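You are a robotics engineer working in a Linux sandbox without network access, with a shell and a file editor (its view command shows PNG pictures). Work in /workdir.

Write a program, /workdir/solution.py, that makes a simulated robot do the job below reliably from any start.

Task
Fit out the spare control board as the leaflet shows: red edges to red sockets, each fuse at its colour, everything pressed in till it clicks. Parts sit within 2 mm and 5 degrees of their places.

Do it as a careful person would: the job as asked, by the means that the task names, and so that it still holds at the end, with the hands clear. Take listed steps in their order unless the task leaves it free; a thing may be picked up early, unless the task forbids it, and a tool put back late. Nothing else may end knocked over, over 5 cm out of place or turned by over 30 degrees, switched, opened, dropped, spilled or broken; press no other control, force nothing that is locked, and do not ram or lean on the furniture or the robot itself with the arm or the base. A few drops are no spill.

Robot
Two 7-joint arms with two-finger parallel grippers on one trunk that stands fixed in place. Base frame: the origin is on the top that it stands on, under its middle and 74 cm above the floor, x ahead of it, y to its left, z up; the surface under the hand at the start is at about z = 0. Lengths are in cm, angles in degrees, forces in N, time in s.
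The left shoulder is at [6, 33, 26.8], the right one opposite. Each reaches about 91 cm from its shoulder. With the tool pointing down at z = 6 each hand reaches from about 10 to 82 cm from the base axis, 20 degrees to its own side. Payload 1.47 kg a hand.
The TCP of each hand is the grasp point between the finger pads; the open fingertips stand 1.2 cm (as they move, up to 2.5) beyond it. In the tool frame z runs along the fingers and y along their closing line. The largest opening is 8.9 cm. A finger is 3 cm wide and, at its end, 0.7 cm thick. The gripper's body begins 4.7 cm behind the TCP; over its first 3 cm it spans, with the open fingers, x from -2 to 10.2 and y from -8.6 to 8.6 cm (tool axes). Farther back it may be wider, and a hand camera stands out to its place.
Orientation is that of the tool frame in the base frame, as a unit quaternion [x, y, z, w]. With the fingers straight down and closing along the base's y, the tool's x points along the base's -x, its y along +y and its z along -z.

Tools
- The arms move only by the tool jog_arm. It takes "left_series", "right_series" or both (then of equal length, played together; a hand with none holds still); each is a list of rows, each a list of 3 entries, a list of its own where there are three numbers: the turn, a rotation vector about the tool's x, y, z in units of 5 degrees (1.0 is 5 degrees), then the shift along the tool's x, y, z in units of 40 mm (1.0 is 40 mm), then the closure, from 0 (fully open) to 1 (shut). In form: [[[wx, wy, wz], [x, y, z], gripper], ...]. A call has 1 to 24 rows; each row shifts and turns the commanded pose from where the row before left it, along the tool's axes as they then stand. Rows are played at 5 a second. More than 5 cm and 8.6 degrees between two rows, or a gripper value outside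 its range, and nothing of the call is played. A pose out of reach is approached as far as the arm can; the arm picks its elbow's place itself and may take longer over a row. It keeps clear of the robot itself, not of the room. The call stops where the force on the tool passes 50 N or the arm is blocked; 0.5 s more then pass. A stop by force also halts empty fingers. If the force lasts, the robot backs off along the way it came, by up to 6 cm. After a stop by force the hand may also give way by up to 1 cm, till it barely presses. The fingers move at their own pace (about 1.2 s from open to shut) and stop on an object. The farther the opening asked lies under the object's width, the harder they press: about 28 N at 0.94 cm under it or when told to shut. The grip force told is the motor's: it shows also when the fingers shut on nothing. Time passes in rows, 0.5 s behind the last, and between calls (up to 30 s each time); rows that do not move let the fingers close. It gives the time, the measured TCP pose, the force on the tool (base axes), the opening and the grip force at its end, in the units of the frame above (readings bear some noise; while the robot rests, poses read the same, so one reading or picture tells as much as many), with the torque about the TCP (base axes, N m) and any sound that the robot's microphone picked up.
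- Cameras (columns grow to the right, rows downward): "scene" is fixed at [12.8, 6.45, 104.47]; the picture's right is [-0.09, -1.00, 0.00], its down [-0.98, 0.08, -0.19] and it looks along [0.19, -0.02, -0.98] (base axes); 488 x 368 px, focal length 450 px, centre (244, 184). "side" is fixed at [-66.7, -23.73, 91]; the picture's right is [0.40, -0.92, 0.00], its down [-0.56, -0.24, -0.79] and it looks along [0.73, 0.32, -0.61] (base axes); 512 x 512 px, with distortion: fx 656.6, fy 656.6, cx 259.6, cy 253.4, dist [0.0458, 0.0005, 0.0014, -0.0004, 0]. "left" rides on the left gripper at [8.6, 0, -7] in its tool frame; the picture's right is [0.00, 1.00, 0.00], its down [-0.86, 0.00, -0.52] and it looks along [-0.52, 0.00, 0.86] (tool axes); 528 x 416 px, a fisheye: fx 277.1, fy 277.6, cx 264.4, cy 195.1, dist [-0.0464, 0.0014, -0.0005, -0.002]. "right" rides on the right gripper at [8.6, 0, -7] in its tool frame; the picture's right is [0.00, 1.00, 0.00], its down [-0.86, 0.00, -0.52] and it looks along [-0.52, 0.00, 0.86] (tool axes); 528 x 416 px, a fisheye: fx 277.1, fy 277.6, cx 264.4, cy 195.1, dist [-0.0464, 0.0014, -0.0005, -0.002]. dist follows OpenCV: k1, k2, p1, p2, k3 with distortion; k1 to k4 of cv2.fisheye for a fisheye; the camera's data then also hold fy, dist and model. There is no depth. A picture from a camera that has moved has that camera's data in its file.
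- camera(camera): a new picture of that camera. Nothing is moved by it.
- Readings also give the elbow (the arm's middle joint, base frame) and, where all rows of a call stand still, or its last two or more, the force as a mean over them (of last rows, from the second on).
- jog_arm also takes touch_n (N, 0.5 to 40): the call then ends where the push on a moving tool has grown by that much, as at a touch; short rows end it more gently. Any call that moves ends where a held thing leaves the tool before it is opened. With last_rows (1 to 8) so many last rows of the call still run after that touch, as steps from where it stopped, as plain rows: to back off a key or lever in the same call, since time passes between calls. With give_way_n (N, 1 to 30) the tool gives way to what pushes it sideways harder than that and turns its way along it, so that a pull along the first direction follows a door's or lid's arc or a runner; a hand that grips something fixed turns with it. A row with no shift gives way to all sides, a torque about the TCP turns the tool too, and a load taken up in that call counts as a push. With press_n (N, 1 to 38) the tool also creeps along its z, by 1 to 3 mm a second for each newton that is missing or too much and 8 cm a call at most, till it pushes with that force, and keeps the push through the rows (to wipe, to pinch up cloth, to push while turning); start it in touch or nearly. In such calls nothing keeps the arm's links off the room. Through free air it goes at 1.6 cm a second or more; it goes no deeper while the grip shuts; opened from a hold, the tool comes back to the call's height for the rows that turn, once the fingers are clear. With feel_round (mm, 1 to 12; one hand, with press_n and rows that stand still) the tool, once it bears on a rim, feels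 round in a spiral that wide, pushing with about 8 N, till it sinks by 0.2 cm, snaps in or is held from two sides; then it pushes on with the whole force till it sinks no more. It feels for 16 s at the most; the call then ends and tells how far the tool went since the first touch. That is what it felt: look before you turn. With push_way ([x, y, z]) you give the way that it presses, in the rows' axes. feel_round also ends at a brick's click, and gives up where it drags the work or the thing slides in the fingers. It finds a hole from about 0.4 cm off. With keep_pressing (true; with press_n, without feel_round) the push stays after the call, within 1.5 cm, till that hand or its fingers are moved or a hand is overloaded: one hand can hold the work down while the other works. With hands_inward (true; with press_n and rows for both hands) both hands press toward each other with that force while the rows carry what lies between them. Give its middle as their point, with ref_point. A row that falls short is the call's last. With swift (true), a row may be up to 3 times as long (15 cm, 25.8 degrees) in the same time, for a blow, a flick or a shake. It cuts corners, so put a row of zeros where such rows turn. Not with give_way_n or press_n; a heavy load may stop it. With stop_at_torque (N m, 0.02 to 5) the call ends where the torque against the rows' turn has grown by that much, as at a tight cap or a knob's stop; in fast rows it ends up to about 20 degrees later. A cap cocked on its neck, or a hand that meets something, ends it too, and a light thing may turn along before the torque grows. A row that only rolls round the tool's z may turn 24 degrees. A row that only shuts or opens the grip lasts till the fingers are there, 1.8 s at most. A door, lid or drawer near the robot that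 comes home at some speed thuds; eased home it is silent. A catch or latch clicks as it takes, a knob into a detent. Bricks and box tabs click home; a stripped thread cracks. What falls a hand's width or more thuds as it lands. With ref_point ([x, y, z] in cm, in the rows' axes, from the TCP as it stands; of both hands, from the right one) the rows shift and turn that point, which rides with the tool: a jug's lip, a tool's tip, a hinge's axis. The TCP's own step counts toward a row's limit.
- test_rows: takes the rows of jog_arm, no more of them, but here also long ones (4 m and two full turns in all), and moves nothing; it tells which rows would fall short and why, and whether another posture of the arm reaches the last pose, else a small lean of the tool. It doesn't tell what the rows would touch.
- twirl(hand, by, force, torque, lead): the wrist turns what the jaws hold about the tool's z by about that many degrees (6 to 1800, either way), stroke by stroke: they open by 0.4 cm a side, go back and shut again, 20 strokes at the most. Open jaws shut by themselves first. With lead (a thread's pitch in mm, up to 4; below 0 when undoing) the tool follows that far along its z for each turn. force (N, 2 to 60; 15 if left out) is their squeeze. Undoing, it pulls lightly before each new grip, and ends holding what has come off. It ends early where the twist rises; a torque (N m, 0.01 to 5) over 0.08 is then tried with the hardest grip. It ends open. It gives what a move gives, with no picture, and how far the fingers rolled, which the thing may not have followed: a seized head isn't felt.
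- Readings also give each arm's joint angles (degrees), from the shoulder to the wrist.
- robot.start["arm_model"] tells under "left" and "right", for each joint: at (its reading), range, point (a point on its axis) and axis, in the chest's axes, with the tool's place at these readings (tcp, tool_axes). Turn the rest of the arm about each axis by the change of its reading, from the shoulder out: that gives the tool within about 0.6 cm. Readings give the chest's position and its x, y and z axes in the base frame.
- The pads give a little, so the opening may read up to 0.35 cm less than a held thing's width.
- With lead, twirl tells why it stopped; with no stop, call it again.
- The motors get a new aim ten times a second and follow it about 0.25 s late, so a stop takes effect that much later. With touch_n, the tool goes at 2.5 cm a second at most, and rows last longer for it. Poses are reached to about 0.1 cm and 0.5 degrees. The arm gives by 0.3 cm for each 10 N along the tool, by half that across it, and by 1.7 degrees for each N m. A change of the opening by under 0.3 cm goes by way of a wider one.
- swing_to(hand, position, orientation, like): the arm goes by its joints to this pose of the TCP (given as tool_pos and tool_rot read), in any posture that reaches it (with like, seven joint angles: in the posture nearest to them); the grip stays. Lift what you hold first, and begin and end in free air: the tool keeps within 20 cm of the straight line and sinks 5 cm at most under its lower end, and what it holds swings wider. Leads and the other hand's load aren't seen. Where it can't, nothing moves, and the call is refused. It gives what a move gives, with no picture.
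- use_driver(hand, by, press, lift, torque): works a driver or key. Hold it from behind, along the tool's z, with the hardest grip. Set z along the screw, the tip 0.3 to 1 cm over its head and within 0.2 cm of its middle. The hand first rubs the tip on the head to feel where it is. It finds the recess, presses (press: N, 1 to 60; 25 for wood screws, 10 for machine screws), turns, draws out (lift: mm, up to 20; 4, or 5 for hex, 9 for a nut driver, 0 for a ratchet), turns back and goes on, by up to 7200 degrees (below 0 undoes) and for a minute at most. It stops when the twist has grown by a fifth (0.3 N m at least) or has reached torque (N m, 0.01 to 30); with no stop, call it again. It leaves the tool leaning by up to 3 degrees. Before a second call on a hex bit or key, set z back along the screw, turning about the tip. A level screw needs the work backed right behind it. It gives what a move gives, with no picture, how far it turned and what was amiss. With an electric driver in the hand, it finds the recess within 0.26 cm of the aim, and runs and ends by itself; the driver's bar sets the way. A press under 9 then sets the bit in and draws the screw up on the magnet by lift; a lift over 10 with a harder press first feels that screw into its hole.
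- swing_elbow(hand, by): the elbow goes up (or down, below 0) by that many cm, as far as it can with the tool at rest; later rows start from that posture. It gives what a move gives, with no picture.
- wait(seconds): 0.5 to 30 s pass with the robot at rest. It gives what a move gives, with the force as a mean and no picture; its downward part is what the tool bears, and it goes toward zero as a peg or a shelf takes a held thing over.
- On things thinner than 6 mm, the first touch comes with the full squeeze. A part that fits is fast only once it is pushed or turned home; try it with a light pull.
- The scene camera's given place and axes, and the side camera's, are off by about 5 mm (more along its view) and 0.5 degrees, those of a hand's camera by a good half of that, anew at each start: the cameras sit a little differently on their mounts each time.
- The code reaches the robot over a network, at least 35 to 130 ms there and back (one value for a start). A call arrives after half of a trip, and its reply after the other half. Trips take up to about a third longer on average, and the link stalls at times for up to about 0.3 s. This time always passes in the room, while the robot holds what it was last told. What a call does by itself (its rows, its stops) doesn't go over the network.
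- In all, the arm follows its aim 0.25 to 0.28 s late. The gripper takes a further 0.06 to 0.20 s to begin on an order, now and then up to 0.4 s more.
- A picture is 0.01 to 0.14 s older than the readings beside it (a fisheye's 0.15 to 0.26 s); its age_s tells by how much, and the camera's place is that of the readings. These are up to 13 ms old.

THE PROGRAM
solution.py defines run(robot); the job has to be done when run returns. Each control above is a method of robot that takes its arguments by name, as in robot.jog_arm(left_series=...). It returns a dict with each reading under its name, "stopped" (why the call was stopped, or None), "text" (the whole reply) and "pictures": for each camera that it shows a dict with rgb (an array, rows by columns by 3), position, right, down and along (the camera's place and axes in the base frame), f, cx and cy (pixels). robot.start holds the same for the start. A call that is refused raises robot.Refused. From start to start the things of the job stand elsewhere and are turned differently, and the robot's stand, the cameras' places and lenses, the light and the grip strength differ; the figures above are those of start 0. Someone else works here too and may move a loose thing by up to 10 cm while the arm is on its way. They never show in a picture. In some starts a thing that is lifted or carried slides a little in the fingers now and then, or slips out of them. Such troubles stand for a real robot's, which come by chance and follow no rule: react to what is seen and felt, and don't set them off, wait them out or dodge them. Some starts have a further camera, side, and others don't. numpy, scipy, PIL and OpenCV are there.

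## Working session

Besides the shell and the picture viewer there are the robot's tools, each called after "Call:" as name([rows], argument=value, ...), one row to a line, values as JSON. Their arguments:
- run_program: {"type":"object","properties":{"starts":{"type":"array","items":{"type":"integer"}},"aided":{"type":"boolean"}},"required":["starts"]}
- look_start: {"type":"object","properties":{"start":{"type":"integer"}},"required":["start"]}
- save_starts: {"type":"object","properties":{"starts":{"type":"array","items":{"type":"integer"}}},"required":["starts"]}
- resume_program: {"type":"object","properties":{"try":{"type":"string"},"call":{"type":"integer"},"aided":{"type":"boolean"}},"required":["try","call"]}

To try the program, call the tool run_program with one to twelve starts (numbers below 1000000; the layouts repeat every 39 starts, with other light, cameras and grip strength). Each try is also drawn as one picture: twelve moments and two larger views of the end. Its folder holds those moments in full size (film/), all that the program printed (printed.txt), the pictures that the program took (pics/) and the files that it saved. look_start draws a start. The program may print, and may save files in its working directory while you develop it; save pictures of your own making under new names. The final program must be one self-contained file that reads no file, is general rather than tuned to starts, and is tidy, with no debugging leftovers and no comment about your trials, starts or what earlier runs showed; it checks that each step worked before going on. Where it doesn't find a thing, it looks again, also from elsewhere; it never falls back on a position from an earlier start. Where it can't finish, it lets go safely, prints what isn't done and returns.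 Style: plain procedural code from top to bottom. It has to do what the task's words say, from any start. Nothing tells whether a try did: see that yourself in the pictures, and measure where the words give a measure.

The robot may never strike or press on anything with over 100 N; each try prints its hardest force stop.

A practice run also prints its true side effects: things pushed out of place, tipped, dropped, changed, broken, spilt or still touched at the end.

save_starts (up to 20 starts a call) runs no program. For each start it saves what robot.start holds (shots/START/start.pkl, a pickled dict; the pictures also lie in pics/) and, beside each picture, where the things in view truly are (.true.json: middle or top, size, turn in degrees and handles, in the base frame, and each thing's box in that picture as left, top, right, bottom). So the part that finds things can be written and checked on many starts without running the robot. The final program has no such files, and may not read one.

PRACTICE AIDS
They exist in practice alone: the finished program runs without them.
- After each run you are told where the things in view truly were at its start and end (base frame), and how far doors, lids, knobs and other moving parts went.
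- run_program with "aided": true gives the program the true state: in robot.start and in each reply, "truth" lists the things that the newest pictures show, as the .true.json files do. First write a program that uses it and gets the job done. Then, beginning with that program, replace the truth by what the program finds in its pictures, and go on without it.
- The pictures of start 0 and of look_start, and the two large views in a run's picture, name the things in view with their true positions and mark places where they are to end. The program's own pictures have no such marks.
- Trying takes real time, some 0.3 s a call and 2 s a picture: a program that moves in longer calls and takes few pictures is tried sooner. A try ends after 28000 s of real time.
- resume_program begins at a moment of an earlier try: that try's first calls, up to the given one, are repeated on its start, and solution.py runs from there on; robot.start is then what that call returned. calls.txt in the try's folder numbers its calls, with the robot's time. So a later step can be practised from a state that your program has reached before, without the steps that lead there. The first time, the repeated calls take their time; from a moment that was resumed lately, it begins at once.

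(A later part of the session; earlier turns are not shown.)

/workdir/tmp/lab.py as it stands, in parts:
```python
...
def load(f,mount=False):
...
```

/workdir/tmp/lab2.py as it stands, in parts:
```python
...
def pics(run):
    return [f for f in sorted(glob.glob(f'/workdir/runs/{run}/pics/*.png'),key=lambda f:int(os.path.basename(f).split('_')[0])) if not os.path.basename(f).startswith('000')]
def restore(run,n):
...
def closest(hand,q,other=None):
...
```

```bash
cd /workdir && cat src/dev.py src/x1.py tmp/lab.py tmp/lab2.py
```

```text
import pickle, copy
np.set_printoptions(precision=2, suppress=True, linewidth=250)
DEV={'n':0,'t0':time.time(),'truth':[],'cpu':0,'where':{}}
def log(*a):
    with open('log.txt','a') as f: print(*a,file=f)
def deg(d): return np.r_[d[:3],np.degrees(d[3:])]
def onb(p): return apply(inverse(state['board']),p) if state.get('board') is not None else np.array(p)
def vs(j): return 'sh %.2f fi %.2f hue %.2f lead %.2f g %d %s'%(j['share'],j['fine'],j['hue'],j['lead'],j['gain'],'GOOD' if j['good'] else 'bad')
def ps(kind,T):
    c=apply(T,middle_of(MODELS[kind])); s=f"{kind} {onb(c)} up {T[2,:3]}"
    th=[t for t in DEV['truth'] if t['name'].split()[-1]==kind.split()[-1]]
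    if th:
        t=min(th,key=lambda t:np.linalg.norm(c-t['centre']))
        if np.linalg.norm(c-t['centre'])<3: s+=f" [err {c-t['centre']} tilt {t['tilt']}]"
    return s
def trace(name,a,r):
    if name in('ranked',): return
    if name in('swing_to','jog_arm'): DEV['cpu']=time.process_time()
    if name=='refused': log('REFUSED',a,r)
    elif name=='picture':
        DEV['n']+=1
        keep={k:copy.deepcopy(state.get(k)) for k in('board','mount','leaflet','holders','parts','held','camera_in_tool','parking','walls')}
        pickle.dump(dict(pic={k:v for k,v in a.items() if k!='rgb'},cam=r['name'],state=keep,readings={k:v for k,v in state['readings'].items() if k not in('pictures','text','arm_model','truth')}),open(f"v{DEV['n']:03d}.pkl",'wb'))
        log(f"  pic {DEV['n']} {r['name']}")
    elif name in('swing_to','jog_arm'):
        h=a.get('hand') or ('left' if 'left_series' in a else 'right')
        log('    ',name[:3],h[0],'t',r['clock'],onb(r[h+'_tool_pos']),'lean %.0f'%np.degrees(np.arccos(min(1,-tool_pose(h)[2,2]))),'gap',r[h+'_finger_gap'],'F',r[h+'_wrist_force'],('dq %.0f'%np.abs(np.array(r[h+'_joint angles'])-a['like']).max()) if 'like' in a else '',
            ('STOP '+r['stopped'].replace('the force on the tool changed by as much as was asked','touch').split(';')[0][:120]) if r['stopped'] else '',('HEARD '+str(r['heard'])) if r.get('heard') else '','real %.0f'%(time.time()-DEV['t0']))
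    elif name=='board': log('board score %.2f'%a,[round(f[1],2) for f in r])
    elif name=='holder': log('holder score %.2f'%a,[round(f[2],2) for f in r],onb(r[0][1][:3,3]),{h:deg(difference(state['mount'][h],np.eye(4))) for h in HANDS})
    elif name=='identify': log('  identify at',onb(a[1]),a[2].round(1),ps(a[0],r[0]),vs(r[1]))
    elif name=='refit': log('  refit',ps(a['kind'],r[0]),'moved',deg(difference(r[0],a['pose'])),vs(r[1]))
    elif name=='plan':
        ln=lambda T:round(np.degrees(np.arccos(-T[2,2])))*(1 if T[2,0]>0 else -1); m=r
        log('PLAN',ps(a['kind'],a['pose']),'None' if m is None else f"{'FIT' if m['fitting'] else 'down'} {m['hand']} cost {m['cost']:.2f} grip {m['solid']},{m['axis']} lean {ln(a['pose']@m['tool'])} -> {ln(m['goal']@m['tool'])} tip {apply(m['tool'],[0,0,finger_tip(m['width'])])} short {m['short']:.2f} to {onb(m['goal'][:3,3])}")
    elif name in('at grasp','pushed'): log('  '+name,'tool off',np.kron(np.eye(2),state['board'][:3,:3].T)@deg(difference(state['tool'][a],r)))
    elif name=='over seat': log('  over seat: tool off',np.kron(np.eye(2),state['board'][:3,:3].T)@deg(difference(state['tool'][a],r[0])),'board seen',deg(difference(r[1],state['board'])))
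    elif name=='held': log('  held change',deg(difference(r[0],a['in_hand'])),'slid %.2f'%r[1],vs(r[2]))
    elif name=='seated': log('SEATED?',ps(a['kind'],a['pose']),'side %.2f height %.2f angle %.1f'%r[:3],vs(r[3]))
    else: log(name,a,r)
_run=run
def run(robot):
    pickle.dump({k:v for k,v in robot.start.items() if k!='pictures'},open('start.pkl','wb'))
    def note(r):
        th=r.get('truth'); th=th['things'] if isinstance(th,dict) else th
        if th is not None:
            DEV['truth']=th
            for t in th:
                if t['name'][-4:] in('flet','lder') and t['centre'][0]>0:
                    w=(t['centre'],t['yaw']); o=DEV['where'].setdefault(t['name'],w)
                    if o!=w: log('MOVED',t['name'],o,w); DEV['where'][t['name']]=w
        return r
    class Wrapped:
        start=robot.start; Refused=robot.Refused
        def camera(self,**k): return note(robot.camera(**k))
        def __getattr__(self,n): return getattr(robot,n)
        def swing_to(self,**k):
            h=k['hand']; rec=dict(hand=h,q0=joints_of(h),like=np.array(k['like']),other=joints_of(other_hand(h)),t0=state['readings']['clock'],gap=state['readings'][h+'_finger_gap'],held=state['held'][h] is not None,cpu=time.process_time()-DEV['cpu'])
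            try:
                r=robot.swing_to(**k); rec.update(q1=np.array(r[h+'_joint angles']),t1=r['clock'],stopped=r['stopped'],text=r['text'][:200]); return r
            finally:
                with open('swings.pkl','ab') as f: pickle.dump(rec,f)
    try: _run(Wrapped())
    except Exception:
        import traceback; log(traceback.format_exc()); raise
def _run(robot):
    prepare(robot); views=first_look(); note_obstacles()
    state["parking"] = {hand: choose_parking(hand) for hand in HANDS}
    log('leaflet',state['leaflet'][:3,3],heading(state['leaflet']))
    state['low boxes'].append((state['board']@frame(None,[0,0,2]),np.array([45,26,2])))
    R=state['random']
    for hand in HANDS:
        take_up(hand)
        for i in range(70):
            rot=turn('z',R.uniform(0,360))@POINT_DOWN@turn('y',R.choice([0,0,R.uniform(-40,62)]))
            T=frame(rot,apply(state['board'],[R.uniform(-36,36),R.uniform(-20,16),R.uniform(10,20)]))
            q,c=find_postures(hand,T,travel_balls(hand),joints_of(other_hand(hand)),1.5,16)[0]
            if len(q): travel(hand,T,q[R.integers(min(len(q),5)):][:1])
        look(hand)
import os; os.environ['OMP_NUM_THREADS']=os.environ['OPENBLAS_NUM_THREADS']='1'
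import sys,glob,pickle,time,json,re
for f in 'head geom models arm motion vision views search parts grasp plan finding job'.split():
    if os.path.exists(f'/workdir/src/{f}.py'): exec(compile(open(f'/workdir/src/{f}.py').read(),f,'exec'))
cv2.setNumThreads(1)
np.set_printoptions(precision=3,suppress=True,linewidth=200)
def trace(*a): pass
def deg(d): return np.r_[d[:3],np.degrees(d[3:])]
TRUTH=pickle.load(open('/workdir/tmp/truth.pkl','rb'))
def begin(s):
    st=pickle.load(open(f'/workdir/shots/{s%39 if not os.path.exists(f"/workdir/shots/{s}") else s}/start.pkl','rb')); state.clear()
    state.update(readings=dict(st),random=np.random.default_rng(0),mount={h:np.eye(4) for h in HANDS},held={h:None for h in HANDS},sightings={h:[] for h in HANDS},parts=[],holders=[])
    state['arms']={h:read_arm_model(h) for h in HANDS}
    state['camera_in_tool']={h:inverse(tool_pose(h))@camera_frame(st['pictures'][h]) for h in HANDS}
    return st
def load(f,mount=False):
    d=pickle.load(open(f,'rb')); c=d['cam']
    state['readings'][c+'_finger_gap']=d['gap']
    if 'readings' in d: state['readings'].update(d['readings'])
    else:
        for h in HANDS: state['readings'][h+'_joint angles']=[0,0,0,0,0,0,0]
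    if mount: state['mount']=d['mount']
    state['camera_in_tool']=d['cit']
    v=make_view(c,d['pic']); v['file']=f; v['d']=d; return v
def show(model,T,patch,size=None):
    r=compare(model,T,patch,FINE,False) if patch else None
    if r is None: return (np.zeros((size,size*2,3),np.uint8))
    im=patch_layer(patch,1,2)[0]
    syn=blur((r['cover']@r['colours']+(1-r['cover'].sum(2))[...,None]*r['behind']).astype(np.float32),.62)*r['mask']
    o=np.hstack([im,syn])
    o=(np.clip(o,0,1)**.8*255).astype(np.uint8)[:,:,::-1]
    if size:
        k=size/max(im.shape[:2]); o=cv2.resize(o,None,fx=k,fy=k,interpolation=cv2.INTER_CUBIC)[:size,:2*size]
        o=cv2.copyMakeBorder(o,0,size-o.shape[0],0,2*size-o.shape[1],0)
    return o
def sheet(ims,cols,out='/workdir/tmp/a.png'):
    ims=list(ims)
    while len(ims)%cols: ims.append(ims[0]*0)
    cv2.imwrite(out,np.vstack([np.hstack(ims[i:i+cols]) for i in range(0,len(ims),cols)]))
def u8(a): return (np.clip(a if a.ndim==3 else np.dstack([a]*3),0,1)*255).astype(np.uint8)[:,:,::-1].copy()
exec(open('/workdir/tmp/lab.py').read())
def pics(run):
    return [f for f in sorted(glob.glob(f'/workdir/runs/{run}/pics/*.png'),key=lambda f:int(os.path.basename(f).split('_')[0])) if not os.path.basename(f).startswith('000')]
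def restore(run,n):
    d=pickle.load(open(f'/workdir/runs/{run}/v{n:03d}.pkl','rb')); s=int(run.split('start')[1])
    if state.get('run')!=run:
        f=f'/workdir/runs/{run}/start.pkl'
        if os.path.exists(f):
            state.clear(); state.update(readings=pickle.load(open(f,'rb')),random=np.random.default_rng(0),sightings={h:[] for h in HANDS}); state['arms']={h:read_arm_model(h) for h in HANDS}
        else: begin(s)
        state.update(run=run,active='left',setbacks=0,tried=[],hints=[])
    state.update({k:v for k,v in d['state'].items() if v is not None}); state['readings'].update(d['readings'])
    state['tool']={h:tool_pose(h) for h in HANDS}
    pic=dict(d['pic'],rgb=cv2.imread(pics(run)[n-1])[:,:,::-1].copy())
    if state.get('board') is not None: note_obstacles()
    return make_view(d['cam'],pic)
def closest(hand,q,other=None):
    arm=state['arms'][hand]; c=arm_balls(hand,q)[0]; r=arm['radii']; L=arm['links']; out={}
    def g(a,ra,b,rb): 
        d=np.linalg.norm(a[:,None]-b[None],axis=-1)-ra[:,None]-rb[None]; return round(d.min(),1)
    out['trunk']=g(c,r,TRUNK_BALLS[:,:3],TRUNK_BALLS[:,3]); o=state['arms'][other_hand(hand)]['column']; out['ocol']=g(c,r,o[:,:3],o[:,3])
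    o=arm['column']; out['col']=g(c[L>=4],r[L>=4],o[:,:3],o[:,3])
    for n,(a,b) in dict(l1=(L==1,L>=4),l2=(L==2,L>=5),l34=((L==3)|(L==4),L==6)).items(): out[n]=g(c[a],r[a],c[b],r[b])
    out['wall']=[round((box_distance(c,[w])-r).min(),1) for w in state['walls']]
    return out,tool_frames(hand,q)[0][:3,3].round(1)
```

```bash
cd /workdir && cat src/vision.py src/views.py
```

```text
# ---------------------------------------------------------------- fitting box models to pictures

FAR = np.float32(1e4)
FACE_NORMALS = np.repeat(np.eye(3), 2, 0) * np.tile([-1, 1], 3)[:, None]


def bounding_corners(model):
    lo, hi = model["bounds"]
    return lo + SIGNS * (hi - lo)


def middle_of(model):
    return sum(model["bounds"]) / 2


def blur(image, sigma):
    return cv2.GaussianBlur(image, (0, 0), sigma, borderType=cv2.BORDER_REPLICATE).reshape(image.shape)


def sample_rays(view, density):
    """Rays (3, rows, columns) through the whole picture; staggered, so that straight edges fall evenly."""
    cache = state.setdefault("rays", {})
    key = (view["name"], density)
    if key not in cache:
        v, u = np.indices((int(view["rgb"].shape[0] * density), int(view["rgb"].shape[1] * density)))
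        pixels = np.dstack([u + (v * 0.618) % 1, v + (u * 0.618) % 1]) / density - 0.5
        cache[key] = np.ascontiguousarray(rays(view["lens"], pixels).transpose(2, 0, 1), np.float32)
    return cache[key]


def window_round(view, points, pad):
    """The pixel box (left, top, right, bottom) that holds these points, or None if they are out of view."""
    local = apply(inverse(view["camera"]), points)
    pixels = project(view["lens"], np.vstack([local, (local + local[::-1][np.argsort(local[:, 0])]) / 2]))
    size = np.array(view["rgb"].shape[1::-1])
    lo = np.clip(np.floor((pixels.min(0) - pad) / 4) * 4, 0, size).astype(int)
    hi = np.clip(np.ceil((pixels.max(0) + pad) / 4) * 4, 0, size).astype(int)
    return (*lo, *hi) if (hi - lo).min() >= 12 and local[:, 2].max() > 1 else None


def cast(model, T, view, window, density):
    """Depth and box number for each ray of the window; also the rays and their origin in the model's frame."""
    left, top, right, bottom = (int(edge * density) for edge in window)
    camera = inverse(T) @ view["camera"]
    along = np.tensordot(camera[:3, :3].astype(np.float32), sample_rays(view, density)[:, top:bottom, left:right], 1)
    reciprocal = 1 / (along + np.float32(1e-12))
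    local = apply(inverse(camera), model["corners"])
    pixels = (project(view["lens"], local) + 0.5) * density - [left, top]
    span = (pixels.max(1) - pixels.min(1)).max(1, keepdims=True)
    pad = 1.5 + span * span / (1000 * density)
    size = [right - left, bottom - top]
    first = np.clip(pixels.min(1) - pad, 0, size).astype(int)
    last = np.clip(pixels.max(1) + pad + 1, 0, size).astype(int)
    lo = (model["lo"] - camera[:3, 3]).astype(np.float32)[..., None, None]
    hi = (model["hi"] - camera[:3, 3]).astype(np.float32)[..., None, None]
    depth = np.full(size[::-1], FAR)
    number = np.full(size[::-1], -1, np.int32)
    for i in np.flatnonzero((last > first).all(1) & (local[..., 2].max(1) > 0.5)):
        area = np.s_[first[i, 1]:last[i, 1], first[i, 0]:last[i, 0]]
        a, b = lo[i] * reciprocal[(slice(None),) + area], hi[i] * reciprocal[(slice(None),) + area]
        enter = np.minimum(a, b).max(0)
        hit = (enter < np.maximum(a, b).min(0)) & (enter < depth[area]) & (enter > 0)
        np.copyto(depth[area], enter, where=hit)
        number[area][hit] = i
    return depth, number, along, camera[:3, 3].astype(np.float32)


def make_patch(view, model, T, pad, screens=()):
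    """The piece of a view round a model, with the (model, pose) pairs that may hide some of it."""
    window = window_round(view, apply(T, bounding_corners(model)), pad)
    if window is None:
        return None
    return {"view": view, "window": window, "screens": list(screens) + view["fingers"], "layers": {}}


def patch_layer(patch, scale, density):
    """The patch's pixels at a scale, their weights, and the depth of what may hide the model."""
    if (scale, density) not in patch["layers"]:
        view, (left, top, right, bottom) = patch["view"], patch["window"]
        size = (int((right - left) * scale), int((bottom - top) * scale))
        image = cv2.resize(view["rgb"][top:bottom, left:right], size, interpolation=cv2.INTER_AREA)
        usable = cv2.resize(view["usable"][top:bottom, left:right], size, interpolation=cv2.INTER_AREA)
        depth = np.full((size[1] * density, size[0] * density), FAR)
        for model, T in patch["screens"]:
            depth = np.minimum(depth, cast(model, T, view, patch["window"], scale * density)[0])
        patch["layers"][scale, density] = image, usable, depth
    return patch["layers"][scale, density]


def colour_priors(model, T, groups, up):
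    """Expected colour of each (material, face) group, and how firmly it is held: shade and gloss are loose."""
    albedo = model["colours"][groups // 6]
    facing = FACE_NORMALS[groups % 6] @ T[:3, :3].T @ up
    expected = albedo * (0.74 + 0.26 * facing)[:, None]
    gloss = np.where(facing > 0.6, 0.5, 0.07) + 0.6 * (np.ptp(albedo, axis=1) < 0.1 * albedo.max(1)) * albedo[:, 0]
    spread = (0.4 ** 2 * albedo[:, :, None] * albedo[:, None, :] + (gloss ** 2)[:, None, None]
              + 0.06 ** 2 * np.eye(3))
    return expected, 0.06 ** 2 * np.linalg.inv(spread)


def compare(model, T, patch, level, slopes=True):
    """Draws the model into the patch in the best fitting colours and tells how well that matches.

    Gives the cost with and without the model, and the normal equations for a nudge about the model's origin.
    """
    scale, density, sigma, sharpen = level
    view = patch["view"]
    image, usable, screen = patch_layer(patch, scale, density)
    height, width = usable.shape
    depth, number, along, origin = cast(model, T, view, patch["window"], scale * density)
    hit = (number >= 0) & (depth < screen + 0.1)
    if hit.sum() < 6:
        return None
    shrink = lambda a: cv2.resize(a.astype(np.float32), (width, height), interpolation=cv2.INTER_AREA)
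    hidden = cv2.dilate(shrink((number >= 0) & ~hit), np.ones((3, 3), np.uint8))
    mask = (usable * (hidden < 0.1))[..., None]
    boxes, direction = number[hit], along[:, hit].T
    entry = (np.where(direction > 0, model["lo"][boxes], model["hi"][boxes]) - origin) / (direction + 1e-12)
    axis = entry.argmax(1)
    faces = 2 * axis + (direction[np.arange(len(axis)), axis] < 0)
    groups, members = np.unique(model["material"][boxes] * 6 + faces, return_inverse=True)
    count = len(groups)
    label = np.full(hit.shape, count)
    label[hit] = members
    rows, columns = np.nonzero(hit)
    cover = np.bincount(((rows // density) * width + columns // density) * count + members,
                        minlength=height * width * count).reshape(height, width, count)
    cover = cover.astype(np.float32) / density ** 2
    if "ground" in patch and not sharpen:
        behind = shrink(patch["ground"])
    else:
        outside = (cv2.dilate(shrink(number >= 0), np.ones((3, 3), np.uint8)) < 0.05) * usable + 1e-5
        outside = np.dstack([image * outside[..., None], outside]).astype(np.float32)
        behind = blur(outside, 2.0) + 0.02 * cv2.blur(outside, (21, 21))
        behind = behind[..., :3] / behind[..., 3:]

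    def filtered(layers, own):
        layers = blur(blur(layers, own) * mask if own else layers * mask, sigma)
        return (layers - sharpen * blur(layers, 2.0)).reshape(height * width, -1)

    lens_blur = 0.62 * scale
    empty = 1 - blur(cover.sum(2), lens_blur)[..., None]
    target, basis = filtered(image - empty * behind, 0), filtered(cover, lens_blur)
    expected, firmness = colour_priors(model, T, groups, view["up"])
    firmness = firmness * (0.5 * (basis ** 2).sum(0) + 0.02)[:, None, None]
    prior = np.zeros((count, 3, count, 3))
    prior[np.arange(count), :, np.arange(count), :] = firmness
    prior = prior.reshape(3 * count, 3 * count)
    tolerance = 0.22 * (1 - 0.65 * sharpen)
    weight = np.ones((height * width, 1), np.float32)
    for _ in range(2):
        system = np.kron(basis.T @ (basis * weight), np.eye(3)) + prior
        colours = np.linalg.solve(system, (basis.T @ (target * weight)).ravel() + prior @ expected.ravel())
        residual = target - basis @ colours.reshape(-1, 3).astype(np.float32)
        squared = (residual ** 2).sum(1, keepdims=True) / tolerance ** 2
        weight = 1 / np.sqrt(1 + squared)
    off = colours - expected.ravel()
    plain = 2 * np.sqrt(1 + (filtered(image - behind, 0) ** 2).sum(1) / tolerance ** 2) - 2
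    misfit, odd_colours = 2 * np.sqrt(1 + squared[:, 0]) - 2, off @ prior @ off / tolerance ** 2
    own = empty.ravel() < 0.97
    materials = (cover * mask).reshape(-1, count) @ np.eye(len(model["names"]), dtype=np.float32)[groups // 6]
    result = {"cost": float(misfit.sum() + odd_colours), "plain": float(plain.sum()), "contrast": float(plain[own].sum()),
              "gain": float((plain - misfit)[own].sum() - odd_colours), "area": float(materials.sum()),
              "tints": materials.T ** 2 @ np.c_[tint_of(image).reshape(-1, 2), np.ones(len(own))] / scale ** 2,
              "colours": colours.reshape(-1, 3), "groups": groups, "residual": residual, "cover": cover,
              "behind": behind, "weight": weight, "mask": mask}
    if not slopes:
        return result

    palette = np.vstack([colours.reshape(-1, 3), np.zeros(3)]).astype(np.float32)
    to_camera = inverse(view["camera"]) @ T
    change = np.zeros((height * width, 18), np.float32)
    for axis, (down, right) in enumerate(((0, 1), (1, 0))):
        rows, columns = np.nonzero(label[down:, right:] != label[:label.shape[0] - down, :label.shape[1] - right])
        pair = (rows, columns), (rows + down, columns + right)
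        shades = [palette[label[at]] + (label[at] == count)[:, None] * behind[at[0] // density, at[1] // density]
                  for at in pair]
        second = depth[pair[1]] < depth[pair[0]]
        at = rows + down * second, columns + right * second
        point = origin + along[:, at[0], at[1]].T * depth[at][:, None]
        local = apply(to_camera, point)
        moved = project(view["lens"], local[:, None] + 0.01 * np.vstack([np.zeros(3), view["camera"][:3, :3]]))
        flow = (moved[:, 1:, axis] - moved[:, :1, axis]) * (100 * scale)
        flow = np.hstack([flow, np.cross(point @ T[:3, :3].T, flow)])
        values = ((shades[0] - shades[1])[:, :, None] * flow[:, None, :] / (2 * density)).reshape(-1, 18)
        for at in pair:
            np.add.at(change, (at[0] // density) * width + at[1] // density, values.astype(np.float32))
    J = filtered(change.reshape(height, width, 18), lens_blur).reshape(-1, 3, 6)
    weighted = (J * weight[:, :, None]).reshape(-1, 6)
    coupling = (basis.T @ weighted.reshape(-1, 18)).reshape(3 * count, 6)
    result["H"] = (weighted.T @ J.reshape(-1, 6) - coupling.T @ np.linalg.solve(system, coupling)) / tolerance ** 2
    result["J"] = J
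    result["g"] = weighted.T @ residual.ravel() / tolerance ** 2
    return result


# Levels of detail: picture scale, rays per pixel and side, extra blur, and how much of the smooth part is dropped.
COARSE, ROUGH, MEDIUM, FINE = (0.25, 2, 1.6, 0.0), (0.5, 1, 1.3, 0.0), (0.5, 2, 0.7, 0.6), (1, 2, 0.6, 0.95)


def firmness_of(shift, degrees):
    """Information matrix for these standard deviations (one number or one per axis)."""
    return np.diag(1 / np.r_[np.broadcast_to(shift, 3), np.radians(np.broadcast_to(degrees, 3))] ** 2)


def refine(model, T, patches, levels, anchor=None):
    """Gauss-Newton on the pose. anchor is (pose, information): what is known beforehand.

    Gives the pose, the last comparison of each patch, and the information about the pose.
    """
    known, information = anchor or (T, np.zeros((6, 6)))
    results, H = [], np.zeros((6, 6))
    for level, rounds in levels:
        best, least, step = T, np.inf, np.zeros(6)
        for _ in range(rounds):
            trial = [r for r in (compare(model, T, patch, level) for patch in patches) if r]
            if not trial:
                return best, results, H
            off = difference(known, T)
            cost = sum(r["cost"] for r in trial) + off @ information @ off
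            if cost > 1.02 * least:
                step = 0.35 * step
            else:
                best, least, results, H = T, cost, trial, sum(r["H"] for r in trial)
                to_middle = np.eye(6)
                to_middle[:3, 3:] = np.cross(T[:3, :3] @ middle_of(model), np.eye(3))
                damping = to_middle.T @ firmness_of(0.8, 25) @ to_middle
                step = 1.3 * np.linalg.solve(H + information + damping, sum(r["g"] for r in trial) + information @ off)
            T = nudged(best, step)
            if step @ H @ step < 0.0003 * sum(r["plain"] for r in results):
                break
    return T, results, H
TABLE_COLOUR = np.array([0.75, 0.6, 0.38])


def finger_tip(gap):
    """How far the fingertips stand beyond the TCP at this opening."""
    return np.sqrt(5.47 ** 2 - (gap / 2 - 0.9) ** 2) - 2.96


def finger_boxes(gap):
    tip, boxes = finger_tip(gap), []
    for side in (-1, 1):
        inner = side * gap / 2
        boxes += [("black", -1.6, 1.6, inner, inner + side * 0.62, tip - 4.0, tip),
                  ("black", -0.8, 0.8, inner, inner + side * 1.3, tip - 5.0, tip - 0.7),
                  ("black", -1.7, 1.7, inner, inner + side * 2.6, tip - 8.0, tip - 4.0)]
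    return boxes


def light_of(rgb, usable):
    """Colour and strength of the light, judged by the bench top."""
    pixels = rgb[::4, ::4][usable[::4, ::4] > 0]
    red, green, blue = (pixels + 0.01).T
    wood = (red > 0.25) & (green / red > 0.62) & (green / red < 0.95) & (blue / green > 0.42) & (blue / green < 0.76)
    if wood.sum() < 50:
        return np.ones(3)
    bright = pixels[wood][red[wood] >= np.median(red[wood])]
    return np.median(bright, 0) / TABLE_COLOUR


def robot_balls(camera):
    """Balls that cover the robot, without the wrist and hand that carry this camera."""
    balls = [TRUNK_BALLS]
    for hand in HANDS:
        arm = state["arms"][hand]
        moving = np.c_[arm_balls(hand, joints_of(hand))[0], arm["radii"]]
        balls += [arm["column"], moving[arm["links"] < (5 if hand == camera else 7)]]
    return np.vstack(balls)


def make_view(name, picture):
    rgb = picture["rgb"].astype(np.float32) / 255
    view = {"name": name, "lens": lens_of(picture), "rgb": rgb, "nominal": camera_frame(picture), "up": UP,
            "fingers": [], "usable": np.ones(rgb.shape[:2], np.float32)}
    view["camera"] = view["nominal"] @ state["mount"].get(name, np.eye(4))
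    if name in HANDS:
        view["tool"] = view["nominal"] @ inverse(state["camera_in_tool"][name])
        view["gap"] = state["readings"][name + "_finger_gap"]
        view["fingers"] = [(make_model(finger_boxes(view["gap"])), view["tool"])]
        along = sample_rays(view, 1)
        view["usable"] = ((along[2] > 0.52) & (along[1] < 0.62 * along[2])).astype(np.float32)
    view["rgb"] = (rgb / light_of(rgb, view["usable"])).astype(np.float32)
    view["tint"] = tint_of(blur(view["rgb"], 0.7))
    view["robot"] = robot_balls(name)
    return view


def look(hand, settle=0.7):
    time.sleep(settle)
    picture = state["robot"].camera(camera=hand)["pictures"][hand]
    view = make_view(hand, picture)
    state["tool"][hand] = view["tool"]
    trace("picture", picture, view)
    return view


def fit(model, T, views, levels, anchor=None, screens=(), pad=10):
    patches = [patch for patch in (make_patch(view, model, T, pad, screens) for view in views) if patch]
    return refine(model, T, patches, levels, anchor)


def calibrate():
    """Solves for the board's pose and the cameras' mounts from all sightings of the board."""
    for _ in range(3):
        H, g = np.zeros((18, 18)), np.zeros(18)
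        H[:6, :6] = firmness_of([5, 5, 0.04], [0.1, 0.1, 10])
        flat = frame(turn("z", heading(state["board"])), state["board"][:3, 3] * [1, 1, 0])
        g[:6] = H[:6, :6] @ difference(flat, state["board"])
        for i, hand in enumerate(HANDS):
            own = np.s_[6 + 6 * i:12 + 6 * i]
            H[own, own] = firmness_of(0.25, 0.4)
            g[own] = H[own, own] @ difference(np.eye(4), state["mount"][hand])
            for nominal, seen, information in state["sightings"][hand]:
                camera = nominal @ state["mount"][hand]
                lever = np.cross(np.eye(3), state["board"][:3, 3] - camera[:3, 3])
                J = np.zeros((6, 18))
                J[:, :6] = np.eye(6)
                J[:, own] = -np.block([[np.eye(3), -lever], [np.zeros((3, 3)), np.eye(3)]]) @ np.kron(np.eye(2), camera[:3, :3])
                H += J.T @ information @ J
                g += J.T @ information @ difference(camera @ seen, state["board"])
        step = np.linalg.solve(H, g)
        state["board"] = nudged(state["board"], step[:6])
        for i, hand in enumerate(HANDS):
            state["mount"][hand] = state["mount"][hand] @ nudged(np.eye(4), step[6 + 6 * i:12 + 6 * i])


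def sight_board(view, levels, screens=()):
    T, results, H = fit(MODELS["board"], state["board"], [view], levels, (state["board"], firmness_of(0.3, 0.5)), screens)
    ray = T[:3, 3] - view["camera"][:3, 3]
    distance = np.linalg.norm(ray)
    spread = (np.linalg.inv(H * 0.02 + firmness_of(5, 20))
              + np.linalg.inv(firmness_of(0.002 * distance, np.array([0.025, 0.025, 0.008]) * distance)))
    spread[:3, :3] += np.outer(ray, ray) * (0.0004 * distance) ** 2
    state["sightings"][view["name"]].append((view["nominal"], inverse(view["camera"]) @ T, np.linalg.inv(spread)))
    return T
```

```bash
cd /workdir && cat src/search.py src/parts.py
```

```text
# ---------------------------------------------------------------- finding the board, the leaflet and the holders

def tint_of(rgb):
    """Warm-cold and green-purple shares of a colour; shadows leave them as they are."""
    red, green, blue = np.moveaxis(np.log(rgb + 0.04), -1, 0)
    return np.stack([red - blue, 2.5 * (green - (red + blue) / 2)], -1).astype(np.float32)


BENCH_TINT, GREY_TINT, PAPER_TINT = tint_of(TABLE_COLOUR), np.float32([0.08, 0]), np.float32([0.28, 0.05])
PANEL = frame(turn("x", 55), [0, -9.65, 0])


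def near_tint(view, tint, spread):
    return np.exp(-(((view["tint"] - tint) / spread) ** 2).sum(-1) ** 2).astype(np.float32)


def open_view(view):
    """1 where the robot's own parts leave the view free."""
    if "open" not in view:
        height, width = view["usable"].shape
        along = sample_rays(view, 0.5)
        hidden = np.zeros(along.shape[1:], bool)
        for model, T in view["fingers"]:
            hidden |= cast(model, T, view, (0, 0, width, height), 0.5)[1] >= 0
        for centre, radius in zip(apply(inverse(view["camera"]), view["robot"][:, :3]), view["robot"][:, 3]):
            if centre @ centre > (radius + 1) ** 2:
                hidden |= np.tensordot(centre.astype(np.float32), along, 1) > np.sqrt(centre @ centre - radius ** 2)
        hidden = cv2.dilate(hidden.astype(np.uint8), np.ones((5, 5), np.uint8))
        view["open"] = view["usable"] * (1 - cv2.resize(hidden, (width, height)))
    return view["open"]


def sampled(view, image, points):
    """The image's values where the view shows these points (rows, columns, 3), else 0."""
    local = apply(inverse(view["camera"]), points)
    pixels = np.where(local[..., 2:] > 1, project(view["lens"], local), -9).astype(np.float32)
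    return cv2.remap(np.asarray(image, np.float32), pixels, None, cv2.INTER_LINEAR)


def grid(*axes):
    return np.stack(np.meshgrid(*axes, indexing="ij"), -1)


def find_plates(views, height, zones, evidence, count):
    """The likeliest poses, up to a half turn, of a plate made of nested rectangles (half sizes, outermost first).

    evidence gives, for a view, a picture with one layer for each zone.
    """
    cell = 0.7
    points = grid(np.arange(-25, 90, cell), np.arange(-70, 80, cell), [height])[:, :, 0]
    layers, seen = 0, 0.3
    for view in views:
        toward = view["camera"][:3, 3] - points
        weight = np.maximum(toward[..., 2], 0) * (40 / np.linalg.norm(toward, axis=-1)) ** 3 / 40
        layers = layers + sampled(view, evidence(view) * open_view(view)[..., None], points) * weight[..., None]
        seen = seen + sampled(view, open_view(view), points) * weight
    layers = (layers / seen[..., None]).astype(np.float32)
    offsets = grid(*[np.arange(-20, 21) * cell] * 2)
    yaws, scores = np.arange(0, 180, 5), []
    for yaw in yaws:
        inside = [(np.abs(offsets @ turn("z", yaw)[:2, :2]) < zone).all(-1) for zone in zones] + [False]
        scores.append(sum(cv2.filter2D(layers[..., i], -1, np.float32(inside[i] & ~np.bool_(inside[i + 1])))
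                          for i in range(len(zones))) / inside[0].sum())
    scores, found = np.array(scores), []
    for _ in range(count):
        k, i, j = np.unravel_index(scores.argmax(), scores.shape)
        found.append((frame(turn("z", yaws[k]), points[i, j] * [1, 1, 0]), scores[k, i, j]))
        scores[:, np.linalg.norm(points - points[i, j], axis=-1) < 10] = -1
    return found


def fit_flat(model, T, views, screens=()):
    """Fits a thing that lies flat on the bench; gives its pose and the share of the contrast that it explains."""
    levels = [(ROUGH, 5), (MEDIUM, 3)]
    T, results, _ = fit(model, T, views, levels, (T, firmness_of([3, 3, 0.01], [0.02, 0.02, 10])), screens)
    return T, 1 - sum(r["cost"] for r in results) / sum(r["plain"] for r in results) if results else 0


def best_views(views, T, count):
    """Those views that show the surroundings of this pose largest."""
    points = apply(T, grid([-7, 0, 7], [-4, 0, 4], [1.0])[:, :, 0])
    sizes = [sampled(view, open_view(view), points).mean() ** 2 * (view["camera"][2, 3] * view["lens"]["f"][0] ** 2)
             / np.linalg.norm(view["camera"][:3, 3] - T[:3, 3]) ** 3 for view in views]
    return [views[i] for i in np.argsort(sizes)[::-1][:count] if sizes[i] > 0.2 * max(sizes)]


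def board_evidence(view):
    bench, grey = near_tint(view, BENCH_TINT, 0.2), near_tint(view, GREY_TINT, 0.2)
    green = np.clip((view["tint"][..., 1] - view["tint"][..., 0]) * 3, 0, 1)
    return np.dstack([(bench - green) / 2, grey - bench, 2 * green - bench])


def find_board(views):
    (T, score), = find_plates(views, 1.3, [(11.5, 8), (10, 6.6), (8.2, 5.2)], board_evidence, 1)
    if score < 0.15:
        return None
    views = best_views(views, T, 2)
    fits = sorted((fit_flat(MODELS["board"], T @ frame(turn("z", yaw)), views) for yaw in (0, 180)), key=lambda f: -f[1])
    trace("board", score, fits)
    return fits[0][0] if fits[0][1] > max(0.2, fits[1][1] + 0.04) else None


def find_leaflet(views):
    """Shifts and turns the leaflet's slanting panel, behind the board, till it covers paper and no bench."""
    spots = grid(np.arange(-22.5, 23, 1.0), [-1.5, -0.5, 0.5, 1.5, 4, 7, 10, 13, 16], [0.0]).reshape(-1, 3)
    inside = (np.abs(spots[:, 0]) < 21) & (spots[:, 1] > 0)
    spots = np.where(spots[:, 1:2] > 0, apply(PANEL, spots), spots + PANEL[:3, 3])
    layers = [(near_tint(view, PAPER_TINT, 0.17) - near_tint(view, BENCH_TINT, 0.2)) * open_view(view) for view in views]
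    T = state["board"] @ frame(None, [0, 31, 0])
    for step, count in ((2.0, 6), (0.6, 3), (0.2, 2)):
        steps = grid(*[np.arange(-count, count + 1) * step] * 3).reshape(-1, 3)
        poses = np.array([T @ frame(turn("z", 2 * yaw), [x, y, 0]) for x, y, yaw in steps])
        points = spots @ poses[:, :3, :3].transpose(0, 2, 1) + poses[:, None, :3, 3]
        paper = sum(sampled(view, blur(layer, 1 + step), points) for view, layer in zip(views, layers))
        T = poses[np.argmax(paper @ np.where(inside, 0.5, -1))]
    return T


def holder_evidence(view):
    bench, grey = near_tint(view, BENCH_TINT, 0.2), near_tint(view, GREY_TINT, 0.14)
    return np.dstack([(bench - grey) / 2, 2 * grey - 1 - bench])


def find_holders(views):
    holders = []
    for T, score in find_plates(views, 0.5, [(10, 7), (8.5, 5.5)], holder_evidence, 2):
        if score > 0.15:
            near = best_views(views, T, 2)
            fits = [(kind, *fit_flat(MODELS[kind], T @ frame(turn("z", yaw)), near))
                    for kind in ("driver holder", "module holder") for yaw in (0, 180)]
            trace("holder", score, fits)
            kind, pose, _ = max(fits, key=lambda f: f[2])
            holders.append({"kind": kind, "pose": pose})
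    return holders
# ---------------------------------------------------------------- finding and recognising the parts

KEY_COLOURS = {"axis driver": "blue", "extruder driver": "gold", "red fuse": "red", "blue fuse": "sky",
               "yellow fuse": "yellow", "terminal block": "green", "radio module": "red", "host module": "purple",
               "fan bridge": "orange"}
HUES = sorted(set(KEY_COLOURS.values()))
CELL = 0.4
LEAFLET_PANEL = make_model([("paper", -21.3, 21.3, -0.3, 33, -0.6, 0.1)])


def radius_of(kind):
    return np.linalg.norm(np.subtract(*MODELS[kind]["bounds"])) / 2


def centre_of(part):
    return apply(part["pose"], middle_of(MODELS[part["kind"]]))


def scenery(without=()):
    """(model, pose) of the board, the holders and the parts that are known and not in a hand."""
    things = [thing for thing in state["holders"] + state["parts"] if not any(thing is other for other in without)]
    return [(MODELS["board"], state["board"])] + [(MODELS[thing["kind"]], thing["pose"]) for thing in things]


def study(view):
    """Marks in the view what neither the bench nor a known thing explains: in all, then by hue.

    Also notes which pixels can be judged, and how the view would look without the strange things.
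    """
    height, width = view["usable"].shape
    albedo, depth = np.tile(np.float32(TABLE_COLOUR), (height, width, 1)), np.full((height, width), FAR)
    for model, T in scenery():
        window = window_round(view, apply(T, bounding_corners(model)), 12)
        if window is not None:
            area = np.s_[window[1]:window[3], window[0]:window[2]]
            reach, number = cast(model, T, view, window, 1)[:2]
            nearer = reach < depth[area]
            depth[area][nearer], albedo[area][nearer] = reach[nearer], model["colours"][model["material"][number[nearer]]]
    on_thing = (depth < FAR)[..., None]
    vivid = 1.22 * tint_of(albedo) + on_thing * GREY_TINT
    dull = np.where(on_thing, GREY_TINT, 0.95 * BENCH_TINT)
    kernel = cv2.getStructuringElement(cv2.MORPH_ELLIPSE, (2 * int(2.5 + 25 / view["camera"][2, 3]) + 1,) * 2)
    excess = np.zeros((height, width), np.float32)
    for angle in np.arange(12) * np.pi / 6:
        way = np.float32([np.cos(angle), np.sin(angle)])
        excess = np.maximum(excess, view["tint"] @ way - cv2.dilate(np.maximum(vivid @ way, dull @ way), kernel))
    strange = np.clip((excess - 0.12 - 0.15 * (np.linalg.norm(vivid - dull, axis=-1) > 0.3)) / 0.15, 0, 1).astype(np.float32)
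    colour = view["tint"] - GREY_TINT
    strength = np.linalg.norm(colour, axis=-1) + 1e-6
    layers = [strange]
    for hue in HUES:
        match = colour @ np.float32(unit(tint_of(np.array(COLOURS[hue])))) / strength
        layers.append(strange * np.clip((match - 0.88) / 0.07, 0, 1) * np.clip((strength - 0.3) / 0.3, 0, 1))
    panel = cast(LEAFLET_PANEL, state["leaflet"] @ PANEL, view, (0, 0, width, height), 0.5)[1] >= 0
    panel = cv2.resize(cv2.dilate(panel.astype(np.uint8), np.ones((3, 3), np.uint8)), (width, height))
    view["strange"], view["judged"] = np.dstack(layers), open_view(view) * (1 - panel)
    plain = (1 - strange) * view["judged"] + 1e-4
    light, dark = (cv2.blur(image.sum(2) * plain, (81, 81)) for image in (view["rgb"], albedo))
    shade = np.clip(view["rgb"].sum(2) / albedo.sum(2) * dark / light, 0.6, 1.15)
    view["ground"] = albedo * (light / dark * (shade + strange * (1 - shade)))[..., None]


def support_height(points):
    """Height of the bench, a holder's plate or the board under these points."""
    height = np.zeros(points.shape[:-1])
    plates = [(holder["pose"], (8.5, 5.5), 0.52) for holder in state["holders"]]
    for T, half, top in plates + [(state["board"], (10, 6.6), 0.6), (state["board"], (8.2, 5.2), PCB_TOP)]:
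        height[(np.abs(apply(inverse(T), points)[..., :2]) < half).all(-1)] = top
    return height


def clear_map():
    """Starts a new map of the bench, in the board's axes, of the things that are not yet recognised."""
    points = apply(state["board"], grid(np.arange(-56, 54, CELL), np.arange(-35, 39, CELL), [0.0])[:, :, 0])
    inside = (np.abs(apply(inverse(state["leaflet"]), points)[..., :2]) > (21.5, 10)).any(-1)
    for centre in [np.zeros(3)] + [state["arms"][hand]["points"][0] for hand in HANDS]:
        inside &= np.linalg.norm((points - centre)[..., :2], axis=-1) > 6.6
    points[..., 2] = support_height(points) + 0.7
    state["map"] = {"points": points, "inside": inside, "weight": np.zeros(inside.shape),
                    "layers": np.zeros(inside.shape + (1 + len(HUES),), np.float32)}


def update_map(views):
    chart = state["map"]
    total, weights = 0, 0
    for view in views:
        study(view)
        toward = view["camera"][:3, 3] - chart["points"]
        distance = np.linalg.norm(toward, axis=-1)
        weight = sampled(view, view["judged"], chart["points"]) * (toward[..., 2] / distance) ** 3 * (30 / distance) ** 2
        weight *= chart["inside"] * (toward[..., 2] > 0.42 * distance)
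        seen = np.dstack([sampled(view, layer, chart["points"]) for layer in cv2.split(view["strange"])])
        total, weights = total + seen * weight[..., None], weights + weight
    kept = np.where(weights > 0, 0.4 * np.minimum(chart["weight"], 1.0), chart["weight"])
    chart["layers"] = np.float32((total + chart["layers"] * kept[..., None]) / (weights + kept + 1e-9)[..., None])
    chart["weight"] = weights + kept


def map_peaks(layer, sigma, least):
    """Points (n, 3) and heights of the layer's peaks, after smoothing by sigma (cm); highest first."""
    smooth = blur(np.ascontiguousarray(layer), sigma / CELL)
    size = 2 * int(1 + 1.5 * sigma / CELL) + 1
    peaks = (smooth >= cv2.dilate(smooth, np.ones((size, size), np.uint8))) & (smooth > least)
    order = np.argsort(-smooth[peaks])
    return state["map"]["points"][peaks][order], smooth[peaks][order]


def hue_layer(layers, kind):
    return layers[..., 1 + HUES.index(KEY_COLOURS[kind])]


def strange_middle(views, kind, near):
    """The point near this one round which all the views show most of something of this kind."""
    size = radius_of(kind)
    step = size / 6
    steps = np.arange(-12, 13) * step
    points = grid(near[0] + steps, near[1] + steps, np.arange(0, 5.5, step))
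    flat, filled = points.reshape(len(steps), -1, 3), 1.0
    for view in views:
        unlike = np.clip(np.abs(view["rgb"] - view["ground"]).sum(2) / view["ground"].sum(2) * 4 - 0.5, 0, 1)
        image = 0.7 * np.maximum(view["strange"][..., 0], unlike) + 0.3 * hue_layer(view["strange"], kind)
        image = np.where(view["judged"] > 0, image, 0.3)
        filled = np.minimum(filled, sampled(view, image, flat))
    filled = gaussian_filter(filled.reshape(points.shape[:3]), 2.8, mode="constant")
    filled *= np.exp(-((points - near)[..., :2] ** 2).sum(-1) / (2 * (1.3 * size) ** 2))
    return points.reshape(-1, 3)[filled.argmax()]


def tilting(way, onto):
    """The shortest turn that takes one direction onto another."""
    axis = np.cross(way, onto)
    angle = np.degrees(np.arctan2(np.linalg.norm(axis), np.dot(way, onto)))
    return turn(axis if np.linalg.norm(axis) > 1e-6 else "y", angle)


def trial_turns():
    """Orientations that cover all the ways a part may lie, up to a half turn about its own upright."""
    ups = [(0, 0, 1), (0, 0, -1), (1, 0, 0), (0, 1, 0), (1, 0, 1), (0, 1, 1), (1, 0, -1), (0, 1, -1), (1, 1, 0), (1, -1, 0)]
    return [turn("z", yaw) @ tilting(unit(up), UP) for up in ups for yaw in range(0, 360 if any(up[:2]) else 180, 36)]


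def share_of(results):
    """How much of the contrast, where the model lies, the model explains."""
    return sum(r["gain"] for r in results) / (sum(r["contrast"] for r in results) + 1e-9)


def seen_tint(model, results, material):
    """Mean tint of the pixels where the model has this material, and how many they are."""
    if material not in model["names"] or not results:
        return np.zeros(2), 0
    *total, area = sum(r["tints"][model["names"].index(material)] for r in results)
    return np.array(total) / (area + 1e-9) - GREY_TINT, area


def hue_agreement(kind, results):
    """From 0 to 1, how well the part shows its key colour; near 0.5 where little of that is in view."""
    (seen, area), expected = seen_tint(MODELS[kind], results, KEY_COLOURS[kind]), tint_of(np.array(COLOURS[KEY_COLOURS[kind]]))
    along = seen @ unit(expected)
    agreement = (along - np.linalg.norm(seen - along * unit(expected))) / (0.25 * np.linalg.norm(expected))
    doubt = 0.1 * sum(r["tints"][:, 2].sum() for r in results) + 1
    return (np.clip(agreement, 0, 1) * area + doubt / 2) / (area + doubt)


def redness(kind, results):
    """From 0 to 1, how red the part is where its red edge should be."""
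    seen, area = seen_tint(MODELS[kind], results, "red")
    return (np.clip(seen @ unit(tint_of(np.array(COLOURS["red"]))), 0, 1) * area + 4) / (area + 10)


def total_cost(kind, T, patches, level):
    model = MODELS[kind]
    results = [compare(model, T, patch, level, False) for patch in patches]
    if not all(results):
        return np.inf
    corners = apply(T, model["centres"][:, None] + (2 * SIGNS - 1) * model["halves"][:, None])
    sunk = 2 * max(0, (support_height(corners) - corners[..., 2]).max() - 0.3)
    odd = 0.3 * (1 - hue_agreement(kind, results)) + 0.6 * (level in (MEDIUM, FINE)) * (1 - redness(kind, results))
    return sum(r["cost"] for r in results) * (1 + sunk + odd)


HALF_TURN = frame(turn("z", 180))


def recognise(views, near, kind):
    """The pose in which a part of this kind best fits the strange thing near this point."""
    model, middle, reach = MODELS[kind], strange_middle(views, kind, near), 0.9 * radius_of(kind)
    room = make_model([("black", *[-reach, reach] * 3)])
    patches = [patch for patch in (make_patch(view, room, frame(None, middle), 4, scenery()) for view in views) if patch]
    for patch in patches:
        left, top, right, bottom = patch["window"]
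        patch["ground"] = patch["view"]["ground"][top:bottom, left:right]
    first = COARSE if reach > 2.5 else ROUGH
    trials = [frame(rot, middle - rot @ middle_of(model)) for rot in trial_turns()]
    for level, rounds, keep in ((first, 0, 45), (first, 2, 16), (first, 5, 6), (ROUGH, 3, 3), (MEDIUM, 4, 3), (FINE, 4, 1)):
        if level == MEDIUM:
            trials += [T @ HALF_TURN for T in trials]
        trials = [refine(model, T, patches, [(level, rounds)])[0] for T in trials]
        costs = [total_cost(kind, T, patches, level) for T in trials]
        ranked, trials = [trials[i] for i in np.argsort(costs)], []
        trace("ranked", level, (ranked, np.sort(costs)))
        for T in ranked:
            if len(trials) < keep and all(apart(T, other)[1] > 10 for other in trials):
                trials.append(T)
    return trials[0]


def judge(kind, T, views, screens):
    """How well a part in this pose explains the views; lead tells how much redder its red edge is than the other."""
    model = MODELS[kind]
    patches = [patch for patch in (make_patch(view, model, T, 8, screens) for view in views) if patch]
    medium, own, turned = ([r for r in (compare(model, pose, patch, level, False) for patch in patches) if r]
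                           for pose, level in ((T, MEDIUM), (T, FINE), (T @ HALF_TURN, FINE)))
    verdict = {"share": share_of(medium), "fine": share_of(own), "hue": hue_agreement(kind, own), "gain": sum(r["gain"] for r in medium),
               "lead": redness(kind, own) - redness(kind, turned)}
    verdict["good"] = verdict["share"] > 0.5 and verdict["fine"] > 0.2 and verdict["hue"] > 0.35 and verdict["lead"] > -0.1
    return verdict
```

```bash
cd /workdir && cat > tmp/s1.py <<'E'
exec(open('/workdir/tmp/lab2.py').read())
def recs(run):
    out=[]
    with open(f'/workdir/runs/{run}/swings.pkl','rb') as f:
        while True:
            try: out.append(pickle.load(f))
            except EOFError: break
    return out
if __name__=='__main__':
  for run in ['012_start7','012_start0','012_start2','012_start12']:
    n=len(pics(run)); restore(run,n)
    R=recs(run); print(run,len(R),'refused',sum('q1' not in r for r in R))
    for r in R:
        if 'q1' not in r:
            path=np.linspace(r['q0'],r['like'],12); cs=[closest(r['hand'],q)[0] for q in path]
            print(' REF',r['hand'][0],r['q0'].round().astype(int),r['like'].round().astype(int),{k:float(min(c[k] for c in cs)) for k in cs[0] if k!='wall'})
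E
python tmp/s1.py; grep -h REFUSED runs/012_start*/log.txt | sed 's/.*\] //' | sort | uniq -c
```

```text
012_start7 118 refused 0
012_start0 136 refused 0
012_start2 117 refused 0
012_start12 112 refused 0
```

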